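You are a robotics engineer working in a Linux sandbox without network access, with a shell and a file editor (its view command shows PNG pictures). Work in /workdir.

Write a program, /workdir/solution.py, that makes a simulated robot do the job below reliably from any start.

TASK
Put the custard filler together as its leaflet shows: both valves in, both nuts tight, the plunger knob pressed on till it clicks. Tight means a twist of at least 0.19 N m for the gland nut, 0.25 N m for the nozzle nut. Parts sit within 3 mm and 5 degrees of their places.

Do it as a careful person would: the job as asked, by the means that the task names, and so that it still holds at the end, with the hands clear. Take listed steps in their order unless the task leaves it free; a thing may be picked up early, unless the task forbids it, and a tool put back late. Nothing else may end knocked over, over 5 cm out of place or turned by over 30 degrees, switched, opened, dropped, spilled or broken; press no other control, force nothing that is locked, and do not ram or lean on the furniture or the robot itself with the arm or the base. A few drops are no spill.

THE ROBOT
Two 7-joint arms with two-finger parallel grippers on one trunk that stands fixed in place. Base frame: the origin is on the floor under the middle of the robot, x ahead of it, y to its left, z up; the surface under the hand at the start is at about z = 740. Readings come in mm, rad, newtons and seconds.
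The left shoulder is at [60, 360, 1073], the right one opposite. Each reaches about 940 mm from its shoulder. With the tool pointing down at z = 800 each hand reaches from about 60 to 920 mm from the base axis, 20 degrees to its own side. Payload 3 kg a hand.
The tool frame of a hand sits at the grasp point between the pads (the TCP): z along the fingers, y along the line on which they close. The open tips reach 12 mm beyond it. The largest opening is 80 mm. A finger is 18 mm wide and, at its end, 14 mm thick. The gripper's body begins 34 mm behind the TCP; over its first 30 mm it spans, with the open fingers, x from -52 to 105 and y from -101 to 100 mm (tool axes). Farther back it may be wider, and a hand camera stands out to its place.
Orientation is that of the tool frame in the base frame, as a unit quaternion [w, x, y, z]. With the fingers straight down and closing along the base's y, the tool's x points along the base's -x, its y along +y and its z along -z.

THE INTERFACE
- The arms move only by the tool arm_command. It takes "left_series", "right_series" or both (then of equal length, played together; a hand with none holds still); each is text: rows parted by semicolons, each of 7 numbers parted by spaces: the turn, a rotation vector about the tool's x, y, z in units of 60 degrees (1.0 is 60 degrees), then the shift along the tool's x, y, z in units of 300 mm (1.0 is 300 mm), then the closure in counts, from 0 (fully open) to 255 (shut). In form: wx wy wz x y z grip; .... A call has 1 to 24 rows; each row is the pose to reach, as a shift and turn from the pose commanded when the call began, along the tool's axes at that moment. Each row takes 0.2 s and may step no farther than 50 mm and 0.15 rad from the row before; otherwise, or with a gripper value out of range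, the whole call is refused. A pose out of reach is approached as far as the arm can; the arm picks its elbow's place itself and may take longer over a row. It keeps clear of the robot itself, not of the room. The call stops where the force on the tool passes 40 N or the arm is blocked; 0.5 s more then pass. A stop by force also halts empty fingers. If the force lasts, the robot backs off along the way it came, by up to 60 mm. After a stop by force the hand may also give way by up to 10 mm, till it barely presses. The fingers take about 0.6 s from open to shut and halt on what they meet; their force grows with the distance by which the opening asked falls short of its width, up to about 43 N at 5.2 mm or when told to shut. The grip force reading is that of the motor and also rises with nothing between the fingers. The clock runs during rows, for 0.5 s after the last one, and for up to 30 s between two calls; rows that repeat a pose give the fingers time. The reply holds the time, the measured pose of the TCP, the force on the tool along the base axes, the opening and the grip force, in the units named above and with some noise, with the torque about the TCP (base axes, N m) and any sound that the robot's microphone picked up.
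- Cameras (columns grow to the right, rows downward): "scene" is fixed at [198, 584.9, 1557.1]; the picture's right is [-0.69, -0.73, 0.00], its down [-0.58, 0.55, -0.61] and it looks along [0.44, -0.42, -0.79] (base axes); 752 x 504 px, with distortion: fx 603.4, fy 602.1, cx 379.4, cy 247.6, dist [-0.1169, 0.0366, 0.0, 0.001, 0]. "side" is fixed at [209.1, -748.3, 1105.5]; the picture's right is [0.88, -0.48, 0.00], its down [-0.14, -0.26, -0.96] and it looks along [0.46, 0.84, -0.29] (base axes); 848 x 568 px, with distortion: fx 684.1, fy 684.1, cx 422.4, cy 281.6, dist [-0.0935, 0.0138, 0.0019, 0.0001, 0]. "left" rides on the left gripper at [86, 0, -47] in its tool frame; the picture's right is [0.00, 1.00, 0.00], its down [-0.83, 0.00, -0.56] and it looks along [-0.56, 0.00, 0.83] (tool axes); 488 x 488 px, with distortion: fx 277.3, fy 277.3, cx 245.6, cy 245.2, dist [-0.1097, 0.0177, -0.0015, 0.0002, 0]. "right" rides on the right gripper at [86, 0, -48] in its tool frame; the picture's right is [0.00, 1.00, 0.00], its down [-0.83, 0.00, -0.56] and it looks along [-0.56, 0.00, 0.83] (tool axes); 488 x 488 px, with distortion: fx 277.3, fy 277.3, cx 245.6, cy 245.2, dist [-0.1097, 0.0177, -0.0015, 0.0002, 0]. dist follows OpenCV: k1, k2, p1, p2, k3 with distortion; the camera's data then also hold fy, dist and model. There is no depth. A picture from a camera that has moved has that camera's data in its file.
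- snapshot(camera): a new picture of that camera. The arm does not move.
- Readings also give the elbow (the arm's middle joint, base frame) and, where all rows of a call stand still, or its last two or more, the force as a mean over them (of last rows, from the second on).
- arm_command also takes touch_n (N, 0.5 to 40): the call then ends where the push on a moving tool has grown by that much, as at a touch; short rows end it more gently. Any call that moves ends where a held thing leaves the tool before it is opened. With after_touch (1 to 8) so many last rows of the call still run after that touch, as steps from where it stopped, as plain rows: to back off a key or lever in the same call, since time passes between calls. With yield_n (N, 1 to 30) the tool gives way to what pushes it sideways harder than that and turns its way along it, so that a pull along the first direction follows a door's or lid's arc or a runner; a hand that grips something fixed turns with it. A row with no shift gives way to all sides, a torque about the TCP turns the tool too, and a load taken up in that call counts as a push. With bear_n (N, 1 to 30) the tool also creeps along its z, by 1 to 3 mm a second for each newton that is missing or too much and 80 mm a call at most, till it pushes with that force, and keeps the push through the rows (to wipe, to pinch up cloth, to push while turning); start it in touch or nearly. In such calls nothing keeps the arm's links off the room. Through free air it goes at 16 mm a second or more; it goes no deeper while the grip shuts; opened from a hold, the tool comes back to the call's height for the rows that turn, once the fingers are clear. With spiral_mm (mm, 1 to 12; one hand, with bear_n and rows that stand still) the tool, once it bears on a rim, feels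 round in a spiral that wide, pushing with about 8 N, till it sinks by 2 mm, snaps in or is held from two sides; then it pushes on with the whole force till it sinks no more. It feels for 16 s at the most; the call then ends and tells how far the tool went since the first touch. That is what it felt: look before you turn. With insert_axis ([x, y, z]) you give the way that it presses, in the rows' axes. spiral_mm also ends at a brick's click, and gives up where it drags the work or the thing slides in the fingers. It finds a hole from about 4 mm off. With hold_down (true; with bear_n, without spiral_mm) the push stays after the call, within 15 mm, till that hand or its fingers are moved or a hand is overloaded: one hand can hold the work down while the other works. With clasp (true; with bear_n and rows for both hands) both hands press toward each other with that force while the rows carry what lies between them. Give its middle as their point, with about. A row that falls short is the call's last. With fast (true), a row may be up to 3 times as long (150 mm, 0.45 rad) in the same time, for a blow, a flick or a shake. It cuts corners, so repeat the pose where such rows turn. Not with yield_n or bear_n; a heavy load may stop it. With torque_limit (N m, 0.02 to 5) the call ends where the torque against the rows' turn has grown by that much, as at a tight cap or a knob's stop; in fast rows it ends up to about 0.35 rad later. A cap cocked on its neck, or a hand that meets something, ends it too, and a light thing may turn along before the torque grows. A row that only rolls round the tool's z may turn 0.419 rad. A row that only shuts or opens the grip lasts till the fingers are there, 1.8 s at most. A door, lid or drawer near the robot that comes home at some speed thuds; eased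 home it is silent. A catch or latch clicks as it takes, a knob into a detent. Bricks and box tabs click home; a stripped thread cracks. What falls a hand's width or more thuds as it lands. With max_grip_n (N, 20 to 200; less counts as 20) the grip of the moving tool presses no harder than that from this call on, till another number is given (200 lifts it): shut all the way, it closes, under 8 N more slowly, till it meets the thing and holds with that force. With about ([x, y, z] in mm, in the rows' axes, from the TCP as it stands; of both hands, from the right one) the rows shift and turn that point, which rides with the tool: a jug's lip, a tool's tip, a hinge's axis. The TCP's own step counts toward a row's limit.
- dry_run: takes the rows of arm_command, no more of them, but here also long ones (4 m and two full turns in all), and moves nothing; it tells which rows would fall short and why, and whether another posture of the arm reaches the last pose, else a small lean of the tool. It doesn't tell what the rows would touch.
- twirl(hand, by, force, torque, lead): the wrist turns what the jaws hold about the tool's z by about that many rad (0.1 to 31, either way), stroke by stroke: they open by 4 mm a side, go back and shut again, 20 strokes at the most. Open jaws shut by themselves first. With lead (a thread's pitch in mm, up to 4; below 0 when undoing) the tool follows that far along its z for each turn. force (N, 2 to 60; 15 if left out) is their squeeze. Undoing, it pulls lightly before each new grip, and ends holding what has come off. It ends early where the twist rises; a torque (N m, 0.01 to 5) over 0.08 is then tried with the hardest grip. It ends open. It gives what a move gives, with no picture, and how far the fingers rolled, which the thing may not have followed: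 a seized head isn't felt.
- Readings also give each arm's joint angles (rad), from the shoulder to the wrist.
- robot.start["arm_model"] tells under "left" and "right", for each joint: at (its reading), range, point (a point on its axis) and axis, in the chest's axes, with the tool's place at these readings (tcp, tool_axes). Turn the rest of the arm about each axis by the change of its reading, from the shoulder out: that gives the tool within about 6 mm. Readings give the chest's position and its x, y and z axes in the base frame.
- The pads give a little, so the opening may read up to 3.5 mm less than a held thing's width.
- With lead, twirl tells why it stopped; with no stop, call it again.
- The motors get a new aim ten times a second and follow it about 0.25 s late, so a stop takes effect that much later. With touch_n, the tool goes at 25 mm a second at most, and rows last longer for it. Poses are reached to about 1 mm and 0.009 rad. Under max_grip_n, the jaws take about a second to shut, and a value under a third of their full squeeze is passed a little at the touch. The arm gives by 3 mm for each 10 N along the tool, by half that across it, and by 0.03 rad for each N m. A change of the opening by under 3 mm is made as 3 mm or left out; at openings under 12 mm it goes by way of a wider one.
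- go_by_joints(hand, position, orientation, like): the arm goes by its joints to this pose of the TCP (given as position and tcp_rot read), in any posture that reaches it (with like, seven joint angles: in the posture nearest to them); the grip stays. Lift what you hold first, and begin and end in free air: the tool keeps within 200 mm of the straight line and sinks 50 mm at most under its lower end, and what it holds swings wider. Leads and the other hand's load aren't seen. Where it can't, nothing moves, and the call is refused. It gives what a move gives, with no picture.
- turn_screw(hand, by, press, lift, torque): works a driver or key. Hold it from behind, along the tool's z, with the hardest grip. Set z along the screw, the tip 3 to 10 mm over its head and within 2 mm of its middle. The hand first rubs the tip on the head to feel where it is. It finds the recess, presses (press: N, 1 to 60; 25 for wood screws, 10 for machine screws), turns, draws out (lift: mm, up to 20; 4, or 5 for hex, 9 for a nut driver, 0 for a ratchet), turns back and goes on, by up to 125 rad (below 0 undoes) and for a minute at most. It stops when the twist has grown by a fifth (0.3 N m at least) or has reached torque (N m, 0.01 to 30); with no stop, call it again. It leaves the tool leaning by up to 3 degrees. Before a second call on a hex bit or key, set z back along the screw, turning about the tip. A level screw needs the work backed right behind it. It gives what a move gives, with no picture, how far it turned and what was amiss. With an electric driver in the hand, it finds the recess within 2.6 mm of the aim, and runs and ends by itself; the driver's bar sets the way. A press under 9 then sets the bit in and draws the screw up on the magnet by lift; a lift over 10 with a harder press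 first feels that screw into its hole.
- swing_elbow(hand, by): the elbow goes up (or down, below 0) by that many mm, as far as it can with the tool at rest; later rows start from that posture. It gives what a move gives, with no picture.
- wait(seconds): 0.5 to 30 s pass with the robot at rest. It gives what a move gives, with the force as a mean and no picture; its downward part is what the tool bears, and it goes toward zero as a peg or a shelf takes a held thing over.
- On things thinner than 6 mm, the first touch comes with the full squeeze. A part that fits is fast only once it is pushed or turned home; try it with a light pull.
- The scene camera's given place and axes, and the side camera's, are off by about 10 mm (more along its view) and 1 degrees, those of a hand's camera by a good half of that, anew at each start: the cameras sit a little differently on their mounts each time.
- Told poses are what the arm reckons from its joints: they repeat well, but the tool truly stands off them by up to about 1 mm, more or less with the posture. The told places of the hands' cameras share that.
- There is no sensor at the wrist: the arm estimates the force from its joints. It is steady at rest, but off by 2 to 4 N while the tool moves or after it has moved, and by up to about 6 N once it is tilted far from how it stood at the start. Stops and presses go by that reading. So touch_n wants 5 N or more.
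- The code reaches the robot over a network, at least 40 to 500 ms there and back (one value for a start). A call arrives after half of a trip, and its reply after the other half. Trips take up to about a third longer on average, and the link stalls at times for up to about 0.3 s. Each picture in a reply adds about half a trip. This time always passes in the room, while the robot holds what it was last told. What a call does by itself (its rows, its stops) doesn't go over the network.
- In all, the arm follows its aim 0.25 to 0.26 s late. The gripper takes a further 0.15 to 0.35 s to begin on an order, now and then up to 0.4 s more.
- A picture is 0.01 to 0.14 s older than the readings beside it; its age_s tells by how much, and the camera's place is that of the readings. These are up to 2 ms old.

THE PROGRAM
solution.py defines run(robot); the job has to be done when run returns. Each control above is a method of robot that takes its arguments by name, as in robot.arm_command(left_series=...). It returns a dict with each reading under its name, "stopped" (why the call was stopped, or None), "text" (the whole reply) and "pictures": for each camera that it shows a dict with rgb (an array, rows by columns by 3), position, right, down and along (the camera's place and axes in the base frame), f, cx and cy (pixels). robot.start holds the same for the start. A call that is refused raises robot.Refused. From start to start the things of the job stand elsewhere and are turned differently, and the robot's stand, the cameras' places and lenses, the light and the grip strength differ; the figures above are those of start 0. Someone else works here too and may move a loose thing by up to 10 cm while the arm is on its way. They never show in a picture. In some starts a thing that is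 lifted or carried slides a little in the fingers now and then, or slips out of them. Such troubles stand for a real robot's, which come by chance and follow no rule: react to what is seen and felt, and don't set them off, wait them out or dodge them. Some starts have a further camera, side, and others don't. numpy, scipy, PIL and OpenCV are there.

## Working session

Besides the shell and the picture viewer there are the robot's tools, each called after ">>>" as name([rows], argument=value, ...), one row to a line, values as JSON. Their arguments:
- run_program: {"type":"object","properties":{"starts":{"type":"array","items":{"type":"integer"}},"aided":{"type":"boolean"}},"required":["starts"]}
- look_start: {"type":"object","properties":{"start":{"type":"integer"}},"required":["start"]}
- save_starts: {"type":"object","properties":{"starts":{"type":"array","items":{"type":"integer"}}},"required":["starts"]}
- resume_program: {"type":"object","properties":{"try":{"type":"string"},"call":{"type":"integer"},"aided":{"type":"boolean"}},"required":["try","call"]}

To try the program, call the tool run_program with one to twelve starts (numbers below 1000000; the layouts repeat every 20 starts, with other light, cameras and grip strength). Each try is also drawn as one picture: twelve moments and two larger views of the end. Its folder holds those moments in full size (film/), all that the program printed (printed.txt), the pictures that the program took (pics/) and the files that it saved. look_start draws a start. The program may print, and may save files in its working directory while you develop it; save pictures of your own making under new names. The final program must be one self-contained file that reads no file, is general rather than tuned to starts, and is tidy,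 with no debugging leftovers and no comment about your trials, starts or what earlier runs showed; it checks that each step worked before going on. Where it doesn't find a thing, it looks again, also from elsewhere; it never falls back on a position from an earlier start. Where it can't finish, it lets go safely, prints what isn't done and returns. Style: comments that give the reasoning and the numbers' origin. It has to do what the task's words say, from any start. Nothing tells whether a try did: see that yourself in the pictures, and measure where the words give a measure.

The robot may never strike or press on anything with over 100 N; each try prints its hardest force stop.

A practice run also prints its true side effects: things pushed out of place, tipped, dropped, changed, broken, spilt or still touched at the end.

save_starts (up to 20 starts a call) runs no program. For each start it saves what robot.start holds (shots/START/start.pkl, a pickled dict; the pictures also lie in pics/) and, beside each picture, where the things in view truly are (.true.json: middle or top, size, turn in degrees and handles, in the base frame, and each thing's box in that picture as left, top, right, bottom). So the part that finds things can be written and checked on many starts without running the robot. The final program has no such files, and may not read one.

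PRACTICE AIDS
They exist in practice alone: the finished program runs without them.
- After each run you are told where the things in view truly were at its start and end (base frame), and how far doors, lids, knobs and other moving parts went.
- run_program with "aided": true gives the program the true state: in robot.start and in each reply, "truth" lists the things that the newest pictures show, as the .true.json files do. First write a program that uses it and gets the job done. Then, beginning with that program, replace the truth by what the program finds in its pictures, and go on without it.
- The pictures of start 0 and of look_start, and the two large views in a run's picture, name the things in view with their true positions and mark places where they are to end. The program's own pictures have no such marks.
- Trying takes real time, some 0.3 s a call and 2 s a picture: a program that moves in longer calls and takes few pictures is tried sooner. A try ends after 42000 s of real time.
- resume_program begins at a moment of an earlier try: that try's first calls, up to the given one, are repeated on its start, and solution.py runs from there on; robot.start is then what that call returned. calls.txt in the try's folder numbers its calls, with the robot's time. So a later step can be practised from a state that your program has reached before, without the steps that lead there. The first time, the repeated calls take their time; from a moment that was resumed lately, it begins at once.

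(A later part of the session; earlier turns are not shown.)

```bash
cd /workdir; cut -c1-170 runs/021_start204/log.txt | head -150
```

```text
 111.0 stock cpu 26 base 0.83 lid 0.81 knob 0.85 nozzle nut 0.89 collar 0.81 valve 0.81 valve 0.75 hopper 0.81 gland nut 0.65 plunger 0.58 nozzle 0.58
 111.0 PICK valve call 86 left lean 0 cost 3.9 at [492.7  51.3 756.8] tilt 1 tool [-40.8   0.7   0. ] grip [ 0.   0.  37.6]
 140.4   follow #19 valve moved [ 0.2 -0.5 -0. ] share 1.00 match 0.69 err [-0.  -0.2 -0.2] tilt 0.7/0
 147.5   follow #20 valve moved [ 0.  -0.2  0. ] share 1.00 match 0.69 err [-0.  -0.4 -0.2] tilt 0.7/0
 156.3   gripped width 10.9 force 25.9
 156.3 INSERT  call 98
 160.9   follow #21 base moved [ 0.1 -0.5 -0. ] share 1.00 match 0.68 err [ 0.  -0.9  0.3] tilt 0.0/0
 160.9   load #21 moved [ 0.3 -0.1  0.1] turn 0.1 match 0.64 err [ 0.2 -0.3  0.7] tilt 0.3/0
 164.9   follow #22 base moved [ 0.2  0.1 -0. ] share 0.93 match 0.62 err [ 0.2 -0.8  0.3] tilt 0.0/0
 164.9   load #22 moved [-0.1  0.1 -0. ] turn -0.0 match 0.67 err [ 0.1 -0.9 -0.6] tilt 0.3/0
 174.2   let go: foot [-81.5   1.   50.8] push 11.4 F [-1.8  0.6 11.3]
 179.5 PRESS valve call 112
 180.9   follow #23 base moved [-0.  -0.2 -0. ] share 0.96 match 0.65 err [ 0.1 -1.   0.3] tilt 0.0/0
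 186.1    call 118 left row 22: touch  [610.5  96.3 834.8] F [-1.1 -0.6  3.8] w 0.0
 191.5    call 119 left row 14: touch  [610.4  96.4 834.7] F [-2.3 -0.5  2.7] w 0.0
 195.2    call 120 left row 15: touch  [610.6  96.2 834.7] F [-3.8 -0.9  3. ] w 0.0
 199.0    call 121 left row 15: touch  [610.6  96.3 834.7] F [-3.9 -2.6  4.1] w 0.0
 202.8    call 122 left row 15: touch  [611.2  96.1 834.8] F [-0.5  1.3  4.6] w 0.0
 206.6    pressed 2.6999999999999997 0.8022166872069647
 208.9 PICK valve call 123 right lean 0 cost 3.9 at [ 536.3 -254.   766.8] tilt 1 tool [13.4  0.  -0.6] grip [ 0.   0.  37.6]
 224.0   follow #24 valve moved [-0.2  0.   0. ] share 1.00 match 0.66 err [-1.  -0.  -0.2] tilt 0.6/0
 236.7   follow #25 valve moved [ 0.8 -0.3  0. ] share 1.00 match 0.71 err [-0.1 -0.3 -0.2] tilt 0.6/0
 244.0   gripped width 10.9 force 29.0
 244.0 INSERT  call 139
 248.9   follow #26 base moved [ 0.1  0.5 -0. ] share 0.98 match 0.67 err [ 0.2 -0.4  0.3] tilt 0.0/0
 248.9   load #26 moved [ 0.1 -0.1  0. ] turn 0.0 match 0.67 err [-0.1  0.4  0.1] tilt 0.3/1
 253.0   follow #27 base moved [0.  0.2 0. ] share 0.98 match 0.62 err [ 0.2 -0.3  0.3] tilt 0.0/0
 253.0   load #27 moved [-0.   0.1 -0. ] turn -0.0 match 0.66 err [-0.1 -0.5 -0.4] tilt 0.3/1
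 262.3   let go: foot [81.6  0.5 48.1] push 10.3 F [-2.6 -1.3  9.8]
 266.9 PRESS valve call 153
 268.4   follow #28 base moved [0.2 0.2 0. ] share 0.95 match 0.63 err [ 0.4 -0.1  0.3] tilt 0.1/0
 273.6    call 159 right row 22: touch  [598.8 -65.8 834.3] F [-0.5 -1.7  3. ] w 0.0
 278.9    call 160 right row 15: touch  [598.8 -65.9 834.3] F [-0.1 -1.3  3.2] w 0.0
 282.6    call 161 right row 15: touch  [598.7 -65.9 834.3] F [-0.1 -0.2  3.2] w 0.0
 286.2    call 162 right row 14: touch  [599.3 -65.2 834.7] F [-1.8 -1.2  5.2] w 0.0
 289.9    call 163 right row 13: touch  [599.3 -65.1 834.4] F [-1.4 -1.3  1.8] w 0.0
 293.2    pressed 0.7 0.36921961833013484
 295.6 PICK nozzle call 164 right lean 0 cost 1.1 at [ 618.1 -256.   789. ] tilt 1 tool [7.2 0.  0.7] grip [ 0.   0.  70.7]
 301.7   follow #29 nozzle moved [ 0.1 -0.1 -0. ] share 1.00 match 0.45 err [ 0.2 -0.1  0. ] tilt 0.7/0
 305.0   follow #30 nozzle moved [ 0.3  0.4 -0. ] share 1.00 match 0.44 err [0.5 0.4 0. ] tilt 0.5/0
 313.4   gripped width 6.1 force 37.9
 313.4 INSERT  call 177
 317.9   follow #31 base moved [-0.2 -0.1  0. ] share 0.90 match 0.65 err [ 0.1 -0.1  0.3] tilt 0.1/0
 317.9   load #31 moved [ 0.3 -0.1  0. ] turn 0.2 match 0.54 err [-0.  -0.1 -0.7] tilt 0.2/0
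 321.0   follow #32 base moved [-0.  -0.2 -0. ] share 0.86 match 0.62 err [ 0.1 -0.3  0.3] tilt 0.1/0
 321.0   load #32 moved [0.3 0.2 0. ] turn 0.2 match 0.50 err [-0.2 -0.3 -0.1] tilt 0.4/0
 329.8   let go: foot [81.8  0.3 64.2] push 8.3 F [-3.4 -2.4  8.1]
 334.6 PICK nozzle nut call 191 right lean -40 cost 5.5 at [ 564.7 -323.8  758.2] tilt 0 tool [ 26.3 -40.4   0.3] grip [ 1.3  0.  21.7]
 340.9   follow #33 nozzle nut moved [-0.1 -0.3  0. ] share 1.00 match 0.75 err [-0.4 -0.2  0.3] tilt 0.4/0
 347.9   follow #34 nozzle nut moved [0.5 0.3 0. ] share 1.00 match 0.74 err [0.1 0.2 0.3] tilt 0.4/0
 356.4   gripped width 47.0 force 29.2
 356.4 INSERT  call 203
 362.4   follow #35 base moved [-0.5 -0.3 -0. ] share 0.81 match 0.63 err [-0.4 -0.6  0.3] tilt 0.1/0
 362.4   load #35 moved [ 0.3 -0.1  0. ] turn -0.0 match 0.70 err [-0.2 -0.1 -0.2] tilt 0.1/0
 365.5   follow #36 base moved [ 0.2 -0.2 -0. ] share 0.78 match 0.63 err [-0.2 -0.8  0.3] tilt 0.1/0
 365.5   load #36 moved [0.3 0.  0.1] turn -0.0 match 0.70 err [-0.3  0.1 -0.1] tilt 0.2/0
 379.9    call 216 right row 19: touch  [599.  -67.1 828.6] F [ 0.2 -1.6  0.4] w 47.0
 384.8    call 217 right row 4: touch  [599.  -67.1 828.6] F [ 0.1 -1.4  0.4] w 47.0
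 386.4    call 218 right row 4: touch  [599.  -67.1 828.6] F [ 0.2 -1.6  0.3] w 47.0
 387.9    call 219 right row 4: touch  [599.  -67.1 828.6] F [ 0.3 -1.6  0.1] w 47.0
 389.6    call 220 right row 4: touch  [598.9 -67.1 828.6] F [ 2.9 -1.8 -0.1] w 47.0
 391.2   let go: foot [81.6 -0.1 67.4] push 2.4 F [ 2.9 -1.8 -0.1]
 394.9 SCREW nozzle nut call 222
 400.8   follow #37 base moved [ 0.3  0.1 -0. ] share 0.80 match 0.65 err [ 0.1 -0.7  0.3] tilt 0.1/0
 419.2    stroke 80 80 None 0.01
 431.4    stroke 161 80 None 0.01
 442.7    stroke 241 80 None -0.02
 454.2    stroke 321 80 None -0.11
 465.9    stroke 401 80 None -0.02
 477.3    stroke 480 80 None 0.11
 489.2    stroke 561 80 None 0.0
 500.1    stroke 641 80 None -0.03
 511.2    stroke 721 80 None 0.03
 522.5    stroke 801 80 None 0.14
 534.6    stroke 882 80 None 0.0
 545.5    stroke 962 80 None 0.17
 556.6    stroke 1042 80 None -0.02
 566.7    stroke 1088 46 stopped in row 8 (right hand): the torque grew by the amount asked; the commanded pose is now the measured one -0.5
 575.9    stroke 1091 4 stopped in row 2 (right hand): the torque grew by the amount asked; the commanded pose is now the measured one 0.03
 583.1    stroke 1099 8 stopped in row 3 (right hand): the torque grew by the amount asked; the commanded pose is now the measured one -0.33
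 591.3    stroke 1110 11 stopped in row 4 (right hand): the torque grew by the amount asked; the commanded pose is now the measured one 0.36
 599.8    stroke 1125 15 stopped in row 4 (right hand): the torque grew by the amount asked; the commanded pose is now the measured one 0.1
 607.0    stroke 1128 3 stopped in row 2 (right hand): the torque grew by the amount asked; the commanded pose is now the measured one -0.43
 616.3    stroke 1168 40 stopped in row 8 (right hand): the torque grew by the amount asked; the commanded pose is now the measured one 0.15
 624.2    stroke 1179 12 stopped in row 3 (right hand): the torque grew by the amount asked; the commanded pose is now the measured one -0.35
 632.3    stroke 1194 15 stopped in row 4 (right hand): the torque grew by the amount asked; the commanded pose is now the measured one -0.18
 639.5    stroke 1197 2 stopped in row 2 (right hand): the torque grew by the amount asked; the commanded pose is now the measured one 0.0
 646.9    stroke 1209 13 stopped in row 4 (right hand): the torque grew by the amount asked; the commanded pose is now the measured one 0.33
 654.4    stroke 1223 14 stopped in row 3 (right hand): the torque grew by the amount asked; the commanded pose is now the measured one -0.24
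 661.8    stroke 1236 13 stopped in row 3 (right hand): the torque grew by the amount asked; the commanded pose is now the measured one -0.22
 669.3    stroke 1248 12 stopped in row 3 (right hand): the torque grew by the amount asked; the commanded pose is now the measured one -0.01
 677.0    stroke 1262 14 stopped in row 3 (right hand): the torque grew by the amount asked; the commanded pose is now the measured one -0.02
 684.4    stroke 1274 12 stopped in row 3 (right hand): the torque grew by the amount asked; the commanded pose is now the measured one 0.14
 691.7    stroke 1286 12 stopped in row 3 (right hand): the torque grew by the amount asked; the commanded pose is now the measured one -0.39
 694.6    call 383 right row 12: the held thing left the tool  [597.3 -78.8 809.3] F [-0.5 -1.  -2. ] w 0.0
 702.6    stroke 1366 80 stopped in row 12 (right hand): the held thing left the tool; the commanded pose is now the measured one -0.02
 715.8    stroke 1446 80 None 0.16
 721.7 PICK plunger call 392 right lean 0 cost 1.2 at [433.5 295.1 790. ] tilt 0 tool [57.6 -0.4  0.1] grip [ 0.   0.  93.7]
 730.5   follow #38 plunger moved [ 0.2  0.  -0. ] share 1.00 match 0.61 err [-0.2  0.2 -0. ] tilt 0.3/0
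 733.7   follow #39 plunger moved [-0.1 -0.  -0. ] share 1.00 match 0.59 err [-0.3  0.1 -0. ] tilt 0.2/0
 740.9   gripped width 11.5 force 30.5
 740.9 INSERT  call 404
 746.9   follow #40 base moved [0. 0. 0.] share 0.75 match 0.07 err [ 20.1 -25.7   0.3] tilt 0.1/0
 746.9 >>> Trying again: the base is not where it was.
 746.9 FIND_AGAIN base call 409
 778.5   found [584.4  41.2 796.2] tilt 0 err [0.4 0.2 0.2] tilt 0.1/0
 778.5 INSERT  call 430
 790.8   follow #44 base moved [-0.1  0.5  0. ] share 0.81 match 0.63 err [0.3 0.7 0.2] tilt 0.1/0
 790.8   load #44 moved [0.3 0.1 0. ] turn 0.2 match 0.64 err [ 0.3 -0.1  0.1] tilt 0.4/1
 798.5   follow #45 base moved [-0.3 -0.3 -0. ] share 0.68 match 0.57 err [-0.   0.4  0.2] tilt 0.0/0
 798.5   load #45 moved [0.1 0.2 0. ] turn 0.0 match 0.61 err [-0.3 -0.4 -0.4] tilt 0.3/0
 814.7   let go: foot [-0.7  0.2 48.3] push 5.4 F [-0.5 -1.1  6.5]
 820.0 PICK gland nut call 448 left lean 0 cost 3.2 at [600.7 459.6 758.1] tilt 1 tool [54.4 -0.9 -0.5] grip [ 0.   0.  17.6]
 832.4   follow #46 gland nut moved [ 0.1  0.  -0. ] share 1.00 match 0.70 err [-0.2  0.6  0.1] tilt 1.0/0
 845.8   follow #47 gland nut moved [ 0.5 -0.6  0. ] share 1.00 match 0.61 err [0.3 0.  0.2] tilt 0.9/0
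 854.2   gripped width 46.8 force 29.8
 854.2 INSERT  call 465
 860.9   follow #48 base moved [ 0.4 -0.3 -0. ] share 0.71 match 0.59 err [0.4 0.1 0.2] tilt 0.0/0
 860.9   load #48 moved [-0.  -0.1 -0.1] turn -0.1 match 0.61 err [-0.1 -0.2 -0.8] tilt 0.3/1
 863.6   follow #49 base moved [-0.1  0.1 -0. ] share 0.74 match 0.60 err [0.2 0.2 0.2] tilt 0.0/0
 863.6   load #49 moved [ 0.4 -0.   0. ] turn -0.2 match 0.62 err [-0.7 -0.6 -0.4] tilt 0.4/1
 876.5   let go: foot [ -0.1   0.2 107.4] push 5.7 F [-7.8 -1.3  6.7]
 881.7 SCREW gland nut call 480
 886.0   follow #50 base moved [ 0.2 -0.1 -0. ] share 0.65 match 0.56 err [-0.6 -0.8  0.2] tilt 0.0/0
 902.4    stroke 136 136 None 0.26
 917.3    stroke 272 136 None 0.03
 934.2    stroke 408 136 None 0.0
 950.3    stroke 544 136 None 0.03
 965.5    stroke 680 136 None 0.02
 981.0    stroke 815 135 None 0.05
 996.1    stroke 951 136 None 0.01
1011.1    stroke 1087 136 None 0.04
1028.3    stroke 1223 136 None -0.03
1045.0    stroke 1359 136 None 0.06
1060.8    stroke 1494 136 None -0.03
1068.2 PICK collar call 544 right lean 0 cost 4.1 at [ 621.5 -450.3  757.2] tilt 1 tool [-68.6   1.2   0. ] grip [ 0.   0.  18.5]
1081.0   follow #51 collar moved [-0.2 -0.1 -0. ] share 1.00 match 0.69 err [-0.6 -0.3  0.2] tilt 1.2/0
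1094.7   follow #52 collar moved [ 0.8 -0.3  0. ] share 1.00 match 0.72 err [ 0.1 -0.6  0.2] tilt 1.3/0
1101.8   gripped width 24.1 force 29.9
1101.8 INSERT  call 560
1109.3   follow #53 base moved [5.5 5.5 0. ] share 0.60 match 0.56 err [-0.  -0.3  0.2] tilt 0.0/0
1109.3   load #53 moved [-0.1  0.   0. ] turn -0.0 match 0.61 err [ 0.3 -0.1 -0.4] tilt 0.1/1
1109.3 >>> Trying again: the collar is not held as planned.
1109.3 INSERT  call 565
1113.0   follow #54 base moved [-0. -0. -0.] share 0.64 match 0.56 err [-0.1 -0.3  0.2] tilt 0.0/0
1113.0   load #54 moved [-0.1  0.   0. ] turn -0.0 match 0.62 err [ 0.3  0.1 -0.5] tilt 0.1/1
1115.5   follow #55 base moved [0.1 0.  0. ] share 0.60 match 0.55 err [ 0.  -0.3  0.2] tilt 0.0/0
1115.5   load #55 moved [-0.3 -0.  -0.1] turn -0.0 match 0.60 err [-0.   0.4 -0.6] tilt 0.1/1
1126.9   let go: foot [ -1.1  -0.  119.7] push 9.1 F [-2.5 -3.3 10.1]
1131.7 PICK knob call 580 right lean 0 cost 1.6 at [ 648.5 -352.7  766.2] tilt 0 tool [3.8 0.1 0.3] grip [ 0.  0. 26.]
```

```bash
cd /workdir; cut -c1-170 runs/021_start204/log.txt | sed -n '151,205p'; grep -n "twirl" -r dev/e*.py | head
```

```text
1137.5   follow #56 knob moved [ 0.3 -0.3  0. ] share 1.00 match 0.71 err [-0.2  0.   0.2] tilt 0.4/0
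1144.4   follow #57 knob moved [-0.3  0.2  0. ] share 1.00 match 0.67 err [-0.5  0.2  0.2] tilt 0.4/0
1153.1   gripped width 42.4 force 29.4
1153.1 INSERT  call 592
1159.5   follow #58 base moved [-0.1  0.  -0. ] share 0.62 match 0.56 err [-0.  -0.3  0.2] tilt 0.0/0
1159.5   load #58 moved [-0.1  0.  -0.1] turn -0.1 match 0.61 err [-0.4  0.1 -0.2] tilt 0.2/0
1162.1   follow #59 base moved [-0.1  0.2 -0. ] share 0.61 match 0.55 err [-0.1 -0.1  0.2] tilt 0.0/0
1162.1   load #59 moved [-0.2  0.  -0.1] turn -0.1 match 0.61 err [ 0.1 -0.5 -0.2] tilt 0.1/0
1170.1   let go: foot [ -0.8   0.7 135.4] push 8.0 F [-0.4 -2.6  9.6]
1174.9 PRESS knob call 606
1177.8   follow #60 base moved [ 0.2 -0.1  0. ] share 0.59 match 0.53 err [ 0.1 -0.2  0.2] tilt 0.0/0
1188.9    call 615 right row 1: the force on the tool passed its limit at 48 N (the readings are from after the stop) ['heard: snap'] [592.   48.4 919.6] F [-2.2 -0.9  7.
1190.2    call 616 right row 16: touch  [594.4  46.9 919.6] F [-1.4 -2.6  5. ] w 0.6
1194.2    call 617 right row 16: touch  [595.3  47.8 919.5] F [-1.1 -0.8  5.7] w 0.6
1198.3    call 618 right row 16: touch  [595.3  48.3 919.6] F [-0.3 -1.8  6.4] w 0.6
1202.4    call 619 right row 16: touch  [596.6  49.1 919.7] F [-1.9 -2.   6.7] w 0.6
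1206.5    pressed 3.3000000000000003 1.3391140468141884
1208.8 PICK hopper call 620 left lean 0 cost 1.2 at [629.2 371.  815.9] tilt 0 tool [-1.6  0.1 -0.1] grip [  0.    0.  125.7]
1220.4   follow #61 hopper moved [-0.1 -0.  -0. ] share 1.00 match 0.77 err [ 0.1 -0.  -0.2] tilt 0.0/0
1228.9   follow #62 hopper moved [ 0.2 -0.5 -0. ] share 1.00 match 0.68 err [ 0.3 -0.5 -0.2] tilt 0.1/0
1237.3   gripped width 58.0 force 30.3
1237.3 INSERT  call 636
1243.0   follow #63 base moved [ 0.8 -0.4 -0. ] share 0.54 match 0.52 err [ 0.9 -0.6  0.2] tilt 0.0/0
1243.0   load #63 moved [-0.6  0.1 -0.2] turn 0.0 match 0.61 err [-0.6 -0.2  0.3] tilt 0.3/0
1250.0   follow #64 base moved [-0.7 -0.1 -0. ] share 0.41 match 0.45 err [ 0.2 -0.6  0.2] tilt 0.0/0
1250.0   load #64 moved [ 0.2  0.1 -0. ] turn 0.1 match 0.55 err [-0.3  0.  -0.3] tilt 0.6/1
1259.5   let go: foot [-81.2  -0.4  50.2] push 8.4 F [-3.7 -0.1  7.8]
1264.7 PICK lid call 650 left lean 0 cost 2.3 at [503.8 426.9 764.4] tilt 2 tool [ 0.9  0.5 -2. ] grip [ 0.   0.  26.4]
1271.8   follow #65 lid moved [ 0.3 -0.3 -0. ] share 1.00 match 0.72 err [0.1 0.6 0.3] tilt 2.1/0
1280.2   follow #66 lid moved [-0.2 -0.2 -0. ] share 1.00 match 0.68 err [-0.1  0.3  0.3] tilt 1.9/0
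1288.7   gripped width 19.1 force 29.9
1288.7 INSERT  call 662
1295.0   follow #67 base moved [-0.2  0.1 -0. ] share 0.48 match 0.50 err [ 0.  -0.5  0.2] tilt 0.0/0
1295.0   load #67 moved [0.4 0.  0.1] turn -0.1 match 0.61 err [-0.3 -0.1  0.1] tilt 0.0/2
1295.0    call 668 left row 11: touch  [619.  122.  941.2] F [-2.  -2.2 -2.2] w 18.9
1298.6 >>> Trying again: the lid touched something above its place.
1298.6 INSERT  call 668
1301.8   follow #68 base moved [ 0.1  0.2 -0. ] share 0.48 match 0.50 err [ 0.1 -0.3  0.2] tilt 0.0/0
1301.8   load #68 moved [-0.3  0.1 -0.1] turn -0.0 match 0.61 err [-1.   0.1 -0. ] tilt 0.3/1
1301.8    call 674 left row 11: touch  [620.1 122.9 941.1] F [-1.4 -1.5  0.2] w 18.9
1305.2 >>> Trying again: the lid touched something above its place.
1305.2 INSERT  call 674
1308.3   follow #69 base moved [-0.  -0.3 -0. ] share 0.46 match 0.51 err [ 0.1 -0.6  0.2] tilt 0.0/0
1308.3   load #69 moved [-0.2 -0.  -0. ] turn -0.0 match 0.61 err [-0.3  0.2 -0.4] tilt 0.3/1
1308.3    call 680 left row 10: touch  [620.1 122.8 941. ] F [-0.7 -1.2  1.7] w 18.9
1311.7 >>> Trying again: the lid touched something above its place.
1311.7 INSERT  call 680
1314.7   follow #70 base moved [ 0.2  0.1 -0. ] share 0.47 match 0.51 err [ 0.3 -0.5  0.2] tilt 0.1/0
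1314.7   load #70 moved [-0.1  0.  -0. ] turn -0.0 match 0.62 err [-0.8  0.3 -0.1] tilt 0.4/0
1314.7    call 686 left row 10: touch  [619.2 122.7 941. ] F [-2.2 -0.6  0.4] w 18.9
1318.1 >>> Trying again: the lid touched something above its place.
1318.1 INSERT  call 686
1321.1   follow #71 base moved [-0.1  0.1 -0. ] share 0.47 match 0.50 err [ 0.1 -0.4  0.2] tilt 0.1/0
1321.1   load #71 moved [ 0.1 -0.   0. ] turn -0.0 match 0.62 err [-0.5 -0.2 -0.4] tilt 0.4/0
1321.1    call 692 left row 10: touch  [619.8 122.6 940.9] F [-2.5 -1.7  1.8] w 18.9
dev/e11.py:30:        r=robot.twirl(hand='left',by=25,force=25,torque=.4,lead=2); W.last=r; say(A,'twirl'); print(tr(W,'gland','left'))
```

```bash
cd /workdir && wc -l src/*.py dev/*.py && cat mk.sh && cat src/40_arm.py
```

```text
    75 src/10_geometry.py
   166 src/20_shapes.py
   216 src/30_vision.py
   240 src/35_search.py
   191 src/40_arm.py
   102 src/50_scene.py
   150 src/55_plan.py
   421 src/60_job.py
    37 dev/aid.py
    74 dev/arm0.py
    43 dev/ba.py
    17 dev/basem.py
    87 dev/debug.py
    46 dev/dims.py
    17 dev/e1.py
     8 dev/e10.py
    39 dev/e11.py
    36 dev/e12.py
    42 dev/e2.py
    25 dev/e20.py
    16 dev/e21.py
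    12 dev/e3.py
    18 dev/e4.py
     7 dev/e5.py
    24 dev/e6.py
    18 dev/e7.py
     5 dev/e8.py
    11 dev/e9.py
    16 dev/gripview.py
    58 dev/lib0.py
    26 dev/off.py
    76 dev/shapefit.py
    21 dev/shapes.py
     8 dev/sheet.py
    61 dev/sor0.py
    14 dev/t1.py
    10 dev/t10.py
    30 dev/t11.py
    11 dev/t12.py
    16 dev/t2.py
    35 dev/t3.py
    21 dev/t4.py
    23 dev/t5.py
     8 dev/t6.py
    37 dev/t7.py
    16 dev/t8.py
     4 dev/t9.py
  2634 total
#!/bin/sh
cd /workdir; cat src/*.py dev/debug.py $1 > solution.py


# ---------------------------------------------------------------- arms

OPEN = 80.0
STIFFNESS = 3.3  # N for each mm that the arm gives along the tool
GRIP_FORCE = 32  # the pads then slip on a nut at about 0.5 N m, which also keeps its thread from harm


class Trouble(Exception):
    """Something went otherwise than planned, so the step has to be taken up afresh."""


class Kinematics:
    def __init__(self, model, chest, sign):
        self.sign, self.zero = sign, np.array(model["at"])
        self.points, self.hinges = carry(chest, model["point"]), unit(model["axis"]) @ chest[:3, :3].T
        self.tool = chest @ pose(model["tcp"], np.array(model["tool_axes"]).T)
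        self.low, self.high = np.array(model["range"]).T + [[0.12], [-0.12]]
        self.low[3] = 0.8  # the arm is fully stretched with its elbow at 0.47; this spares 10 mm

    def azimuth(self, places):
        reach = places - self.points[0]
        return np.arctan2(reach[..., 1], reach[..., 0])

    def forward(self, joints):
        """The tool's place and axes, and each joint's place and hinge, for rows of joint angles."""
        axes, place = np.tile(np.eye(3), (len(joints), 1, 1)), np.zeros((len(joints), 3))
        points, hinges = [], []
        for point, hinge, angle in zip(self.points, self.hinges, (joints - self.zero).T):
            points.append(place + axes @ point)
            hinges.append(axes @ hinge)
            axes = axes @ turn(angle[:, None] * hinge)
            place = points[-1] - axes @ point
        return place + axes @ self.tool[:3, 3], axes @ self.tool[:3, :3], np.stack(points, 1), np.stack(hinges, 1)

    def solve(self, frames):
        """Joint angles for some tool poses, with the elbow up (damped least squares).

        Also gives their strain: 0 far from the joints' ends, about 1 at one, infinite out of reach.
        """
        azimuth = self.azimuth(frames[:, :3, 3])
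        roll = self.sign * (tool_angles(frames)[:, 0] - azimuth)
        middle = (self.low[6] + self.high[6]) / 2
        joints = np.tile([0, 0.4, 0, 1.8, 0, 1.0, 0], (len(frames), 1))
        joints[:, 0], joints[:, 6] = -self.sign * azimuth, middle + wrap(roll - middle)
        for _ in range(16):
            place, axes, points, hinges = self.forward(joints)
            error = np.c_[(frames[:, :3, 3] - place) / 300, rotvec(frames[:, :3, :3] @ axes.swapaxes(1, 2))]
            slopes = np.dstack([np.cross(hinges, place[:, None] - points) / 300, hinges])
            step = (slopes @ np.linalg.solve(slopes.swapaxes(1, 2) @ slopes + 0.002 * np.eye(6), error[..., None]))
            joints = np.clip(joints + step[..., 0].clip(-0.4, 0.4), self.low, self.high)
        strain = (ramp(np.minimum(joints - self.low, self.high - joints), 0.5, 0) ** 2).sum(1)
        strain += ramp(np.abs(joints[:, 4]), 1.0, 2.0)  # a far-turned forearm is near the wrist's flip
        return joints, np.where(np.linalg.norm(error, axis=1) < 0.004, strain, np.inf)

    def balls(self, joints):
        """Centres and radii of balls round the wrist and the forearm."""
        place, axes, points, _ = self.forward(joints)
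        flange = [place - back * axes[:, :, 2] for back in (135, 180, 225)]
        forearm = [points[:, 5] + share * (points[:, 3] - points[:, 5]) for share in (0, 0.25, 0.5)]
        return np.stack(flange + forearm, 1), np.array([50, 55, 60, 85, 75, 70])


class Arm:
    def __init__(self, rig, side):
        start = rig.robot.start
        self.rig, self.side, self.sign = rig, side, 1 if side == "left" else -1
        chest = pose(start["chest position"], np.array(start["chest axes"]).T)
        self.kinematics = Kinematics(start["arm_model"][side], chest, self.sign)
        self.camera = Camera()
        self.opening, self.parked = OPEN, False
        self.load = self.held = None  # the thing in the fingers, and its pose in the tool frame
        self.load_width = 0.0

    def read(self, name):
        return np.array(self.rig.reply[f"{self.side}_{name}"], float)

    @property
    def pose(self):
        return pose(self.read("position"), Rotation.from_quat(np.roll(self.read("tcp_rot"), -1)).as_matrix())

    @property
    def width(self):
        return float(self.read("width"))

    @property
    def push(self):
        """How hard the hand bears down on what is under it."""
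        return self.read("contact_force")[2]

    def look(self):
        picture = self.rig.robot.snapshot(camera=self.side)["pictures"][self.side]
        return View(self.camera, picture, self.pose, self.width)

    def series(self, frames):
        steps = inverse(self.pose) @ np.array(frames)
        rows = np.c_[rotvec(steps[:, :3, :3]) / (60 * DEG), steps[:, :3, 3] / 300]
        grip = round(255 * (1 - self.opening / OPEN))
        return {self.side + "_series": "; ".join(" ".join(f"{v:.5f}" for v in row) + f" {grip}" for row in rows)}

    def play(self, frames, **options):
        """One call that leads the tool through some poses. Returns why it stopped early, if it did."""
        reply = self.rig.command(**self.series(frames), max_grip_n=GRIP_FORCE, **options)
        if self.load:
            self.load.pose = self.pose @ self.held
            if self.width < self.load_width - 3 or "left the tool" in (reply["stopped"] or ""):
                name, self.load.lost, self.load = self.load.shape.name, True, None
                raise Trouble(f"the {name} slipped out of the fingers")
        return reply["stopped"]

    def line(self, start, goal, step, swing=None):
        """Poses along a straight line. The heading turns by swing, or else the shorter way."""
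        angles, way = tool_angles(start), goal[:3, 3] - start[:3, 3]
        change = wrap(tool_angles(goal) - angles)
        if swing is not None:
            change[0] = swing + wrap(change[0] - swing)
        count = max(1, math.ceil(np.linalg.norm(way) / step), math.ceil(np.abs(change).sum() / 0.13))
        shares = np.arange(1, count + 1) / count
        return np.array([pose(start[:3, 3] + k * way, tool_axes(*(angles + k * change))) for k in shares])

    def swing(self, goal):
        """About how far the heading has to turn to a goal, so that the last joint stays in range."""
        roll = self.kinematics.solve(goal[None])[0][0, 6] - self.read("joint angles")[6]
        return self.sign * roll + self.kinematics.azimuth(goal[:3, 3]) - self.kinematics.azimuth(self.read("position"))

    def sweep(self, path):
        """Follow a path through free air, as far as a dry run finds it in reach."""
        for first in range(0, len(path), 22):  # 22 rows turn by less than half a turn
            rows = path[first:first + 22]
            verdict = self.rig.robot.dry_run(**self.series(rows))["text"]
            stop = verdict if "fall short" in verdict else self.play([*rows, rows[-1]])
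            if stop:
                raise Trouble(stop)

    def creep(self, goal, step=4.0, touch=8.0):
        """Go slowly in a straight line, up to a touch. Returns whether something was touched."""
        path = self.line(self.pose, goal, step)
        return any(self.play(path[first:first + 22], touch_n=touch) for first in range(0, len(path), 22))

    def bear(self, depth, force, step=1.3):
        """Go straight down by some mm, or until a push of about that force stays. Returns the push.

        The force reading jumps by some newtons as the arm starts to move, so a touch after which
        no push is left counts as none.
        """
        unloaded, floor = self.push, self.pose[2, 3] - depth
        for _ in range(5):
            left = force - max(0, self.push - unloaded)
            touched = self.creep(shifted(self.pose, UP * (floor - self.pose[2, 3])), step, max(left, 6))
            if not touched or self.push - unloaded > force - 5:
                break
        return self.push - unloaded

    def settle(self, goal):
        """A move ends up to 1 mm off its aim; a second, short one takes most of that out."""
        for _ in range(2):
            miss = inverse(self.pose) @ goal
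            if np.linalg.norm(miss[:3, 3]) + 50 * np.linalg.norm(rotvec(miss[:3, :3])) > 0.5:
                self.play([*self.line(self.pose, goal, 4), goal])

    def rise(self, by, step=8.0):
        self.play(self.line(self.pose, shifted(self.pose, UP * by), max(step, abs(by) / 22)))

    def set_opening(self, opening):
        """Move the fingers, and let go of what they hold. A change by under 3 mm would be left out."""
        self.load = None
        if abs(opening - self.opening) >= 3:
            self.opening = min(opening, OPEN)
            self.play([self.pose] * 3)

    def boxes(self):
        """The hand as it is, with a box round its load."""
        boxes = hand_boxes(self.width, BODY_MARGIN)
        if self.load:
            points = carry(self.held, self.load.shape.hull)
            boxes = np.vstack([boxes, [[points.min(0), points.max(0)]]])
        return boxes


class Rig:
    """The robot, with its latest readings and all that it has heard."""

    def __init__(self, robot):
        self.robot, self.reply, self.sounds = robot, robot.start, []
        self.arms = [Arm(self, side) for side in ("left", "right")]

    def command(self, **arguments):
        self.reply = self.robot.arm_command(**arguments)
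        self.sounds += [line for line in self.reply["text"].splitlines() if line.startswith("heard")]
        return self.reply
```

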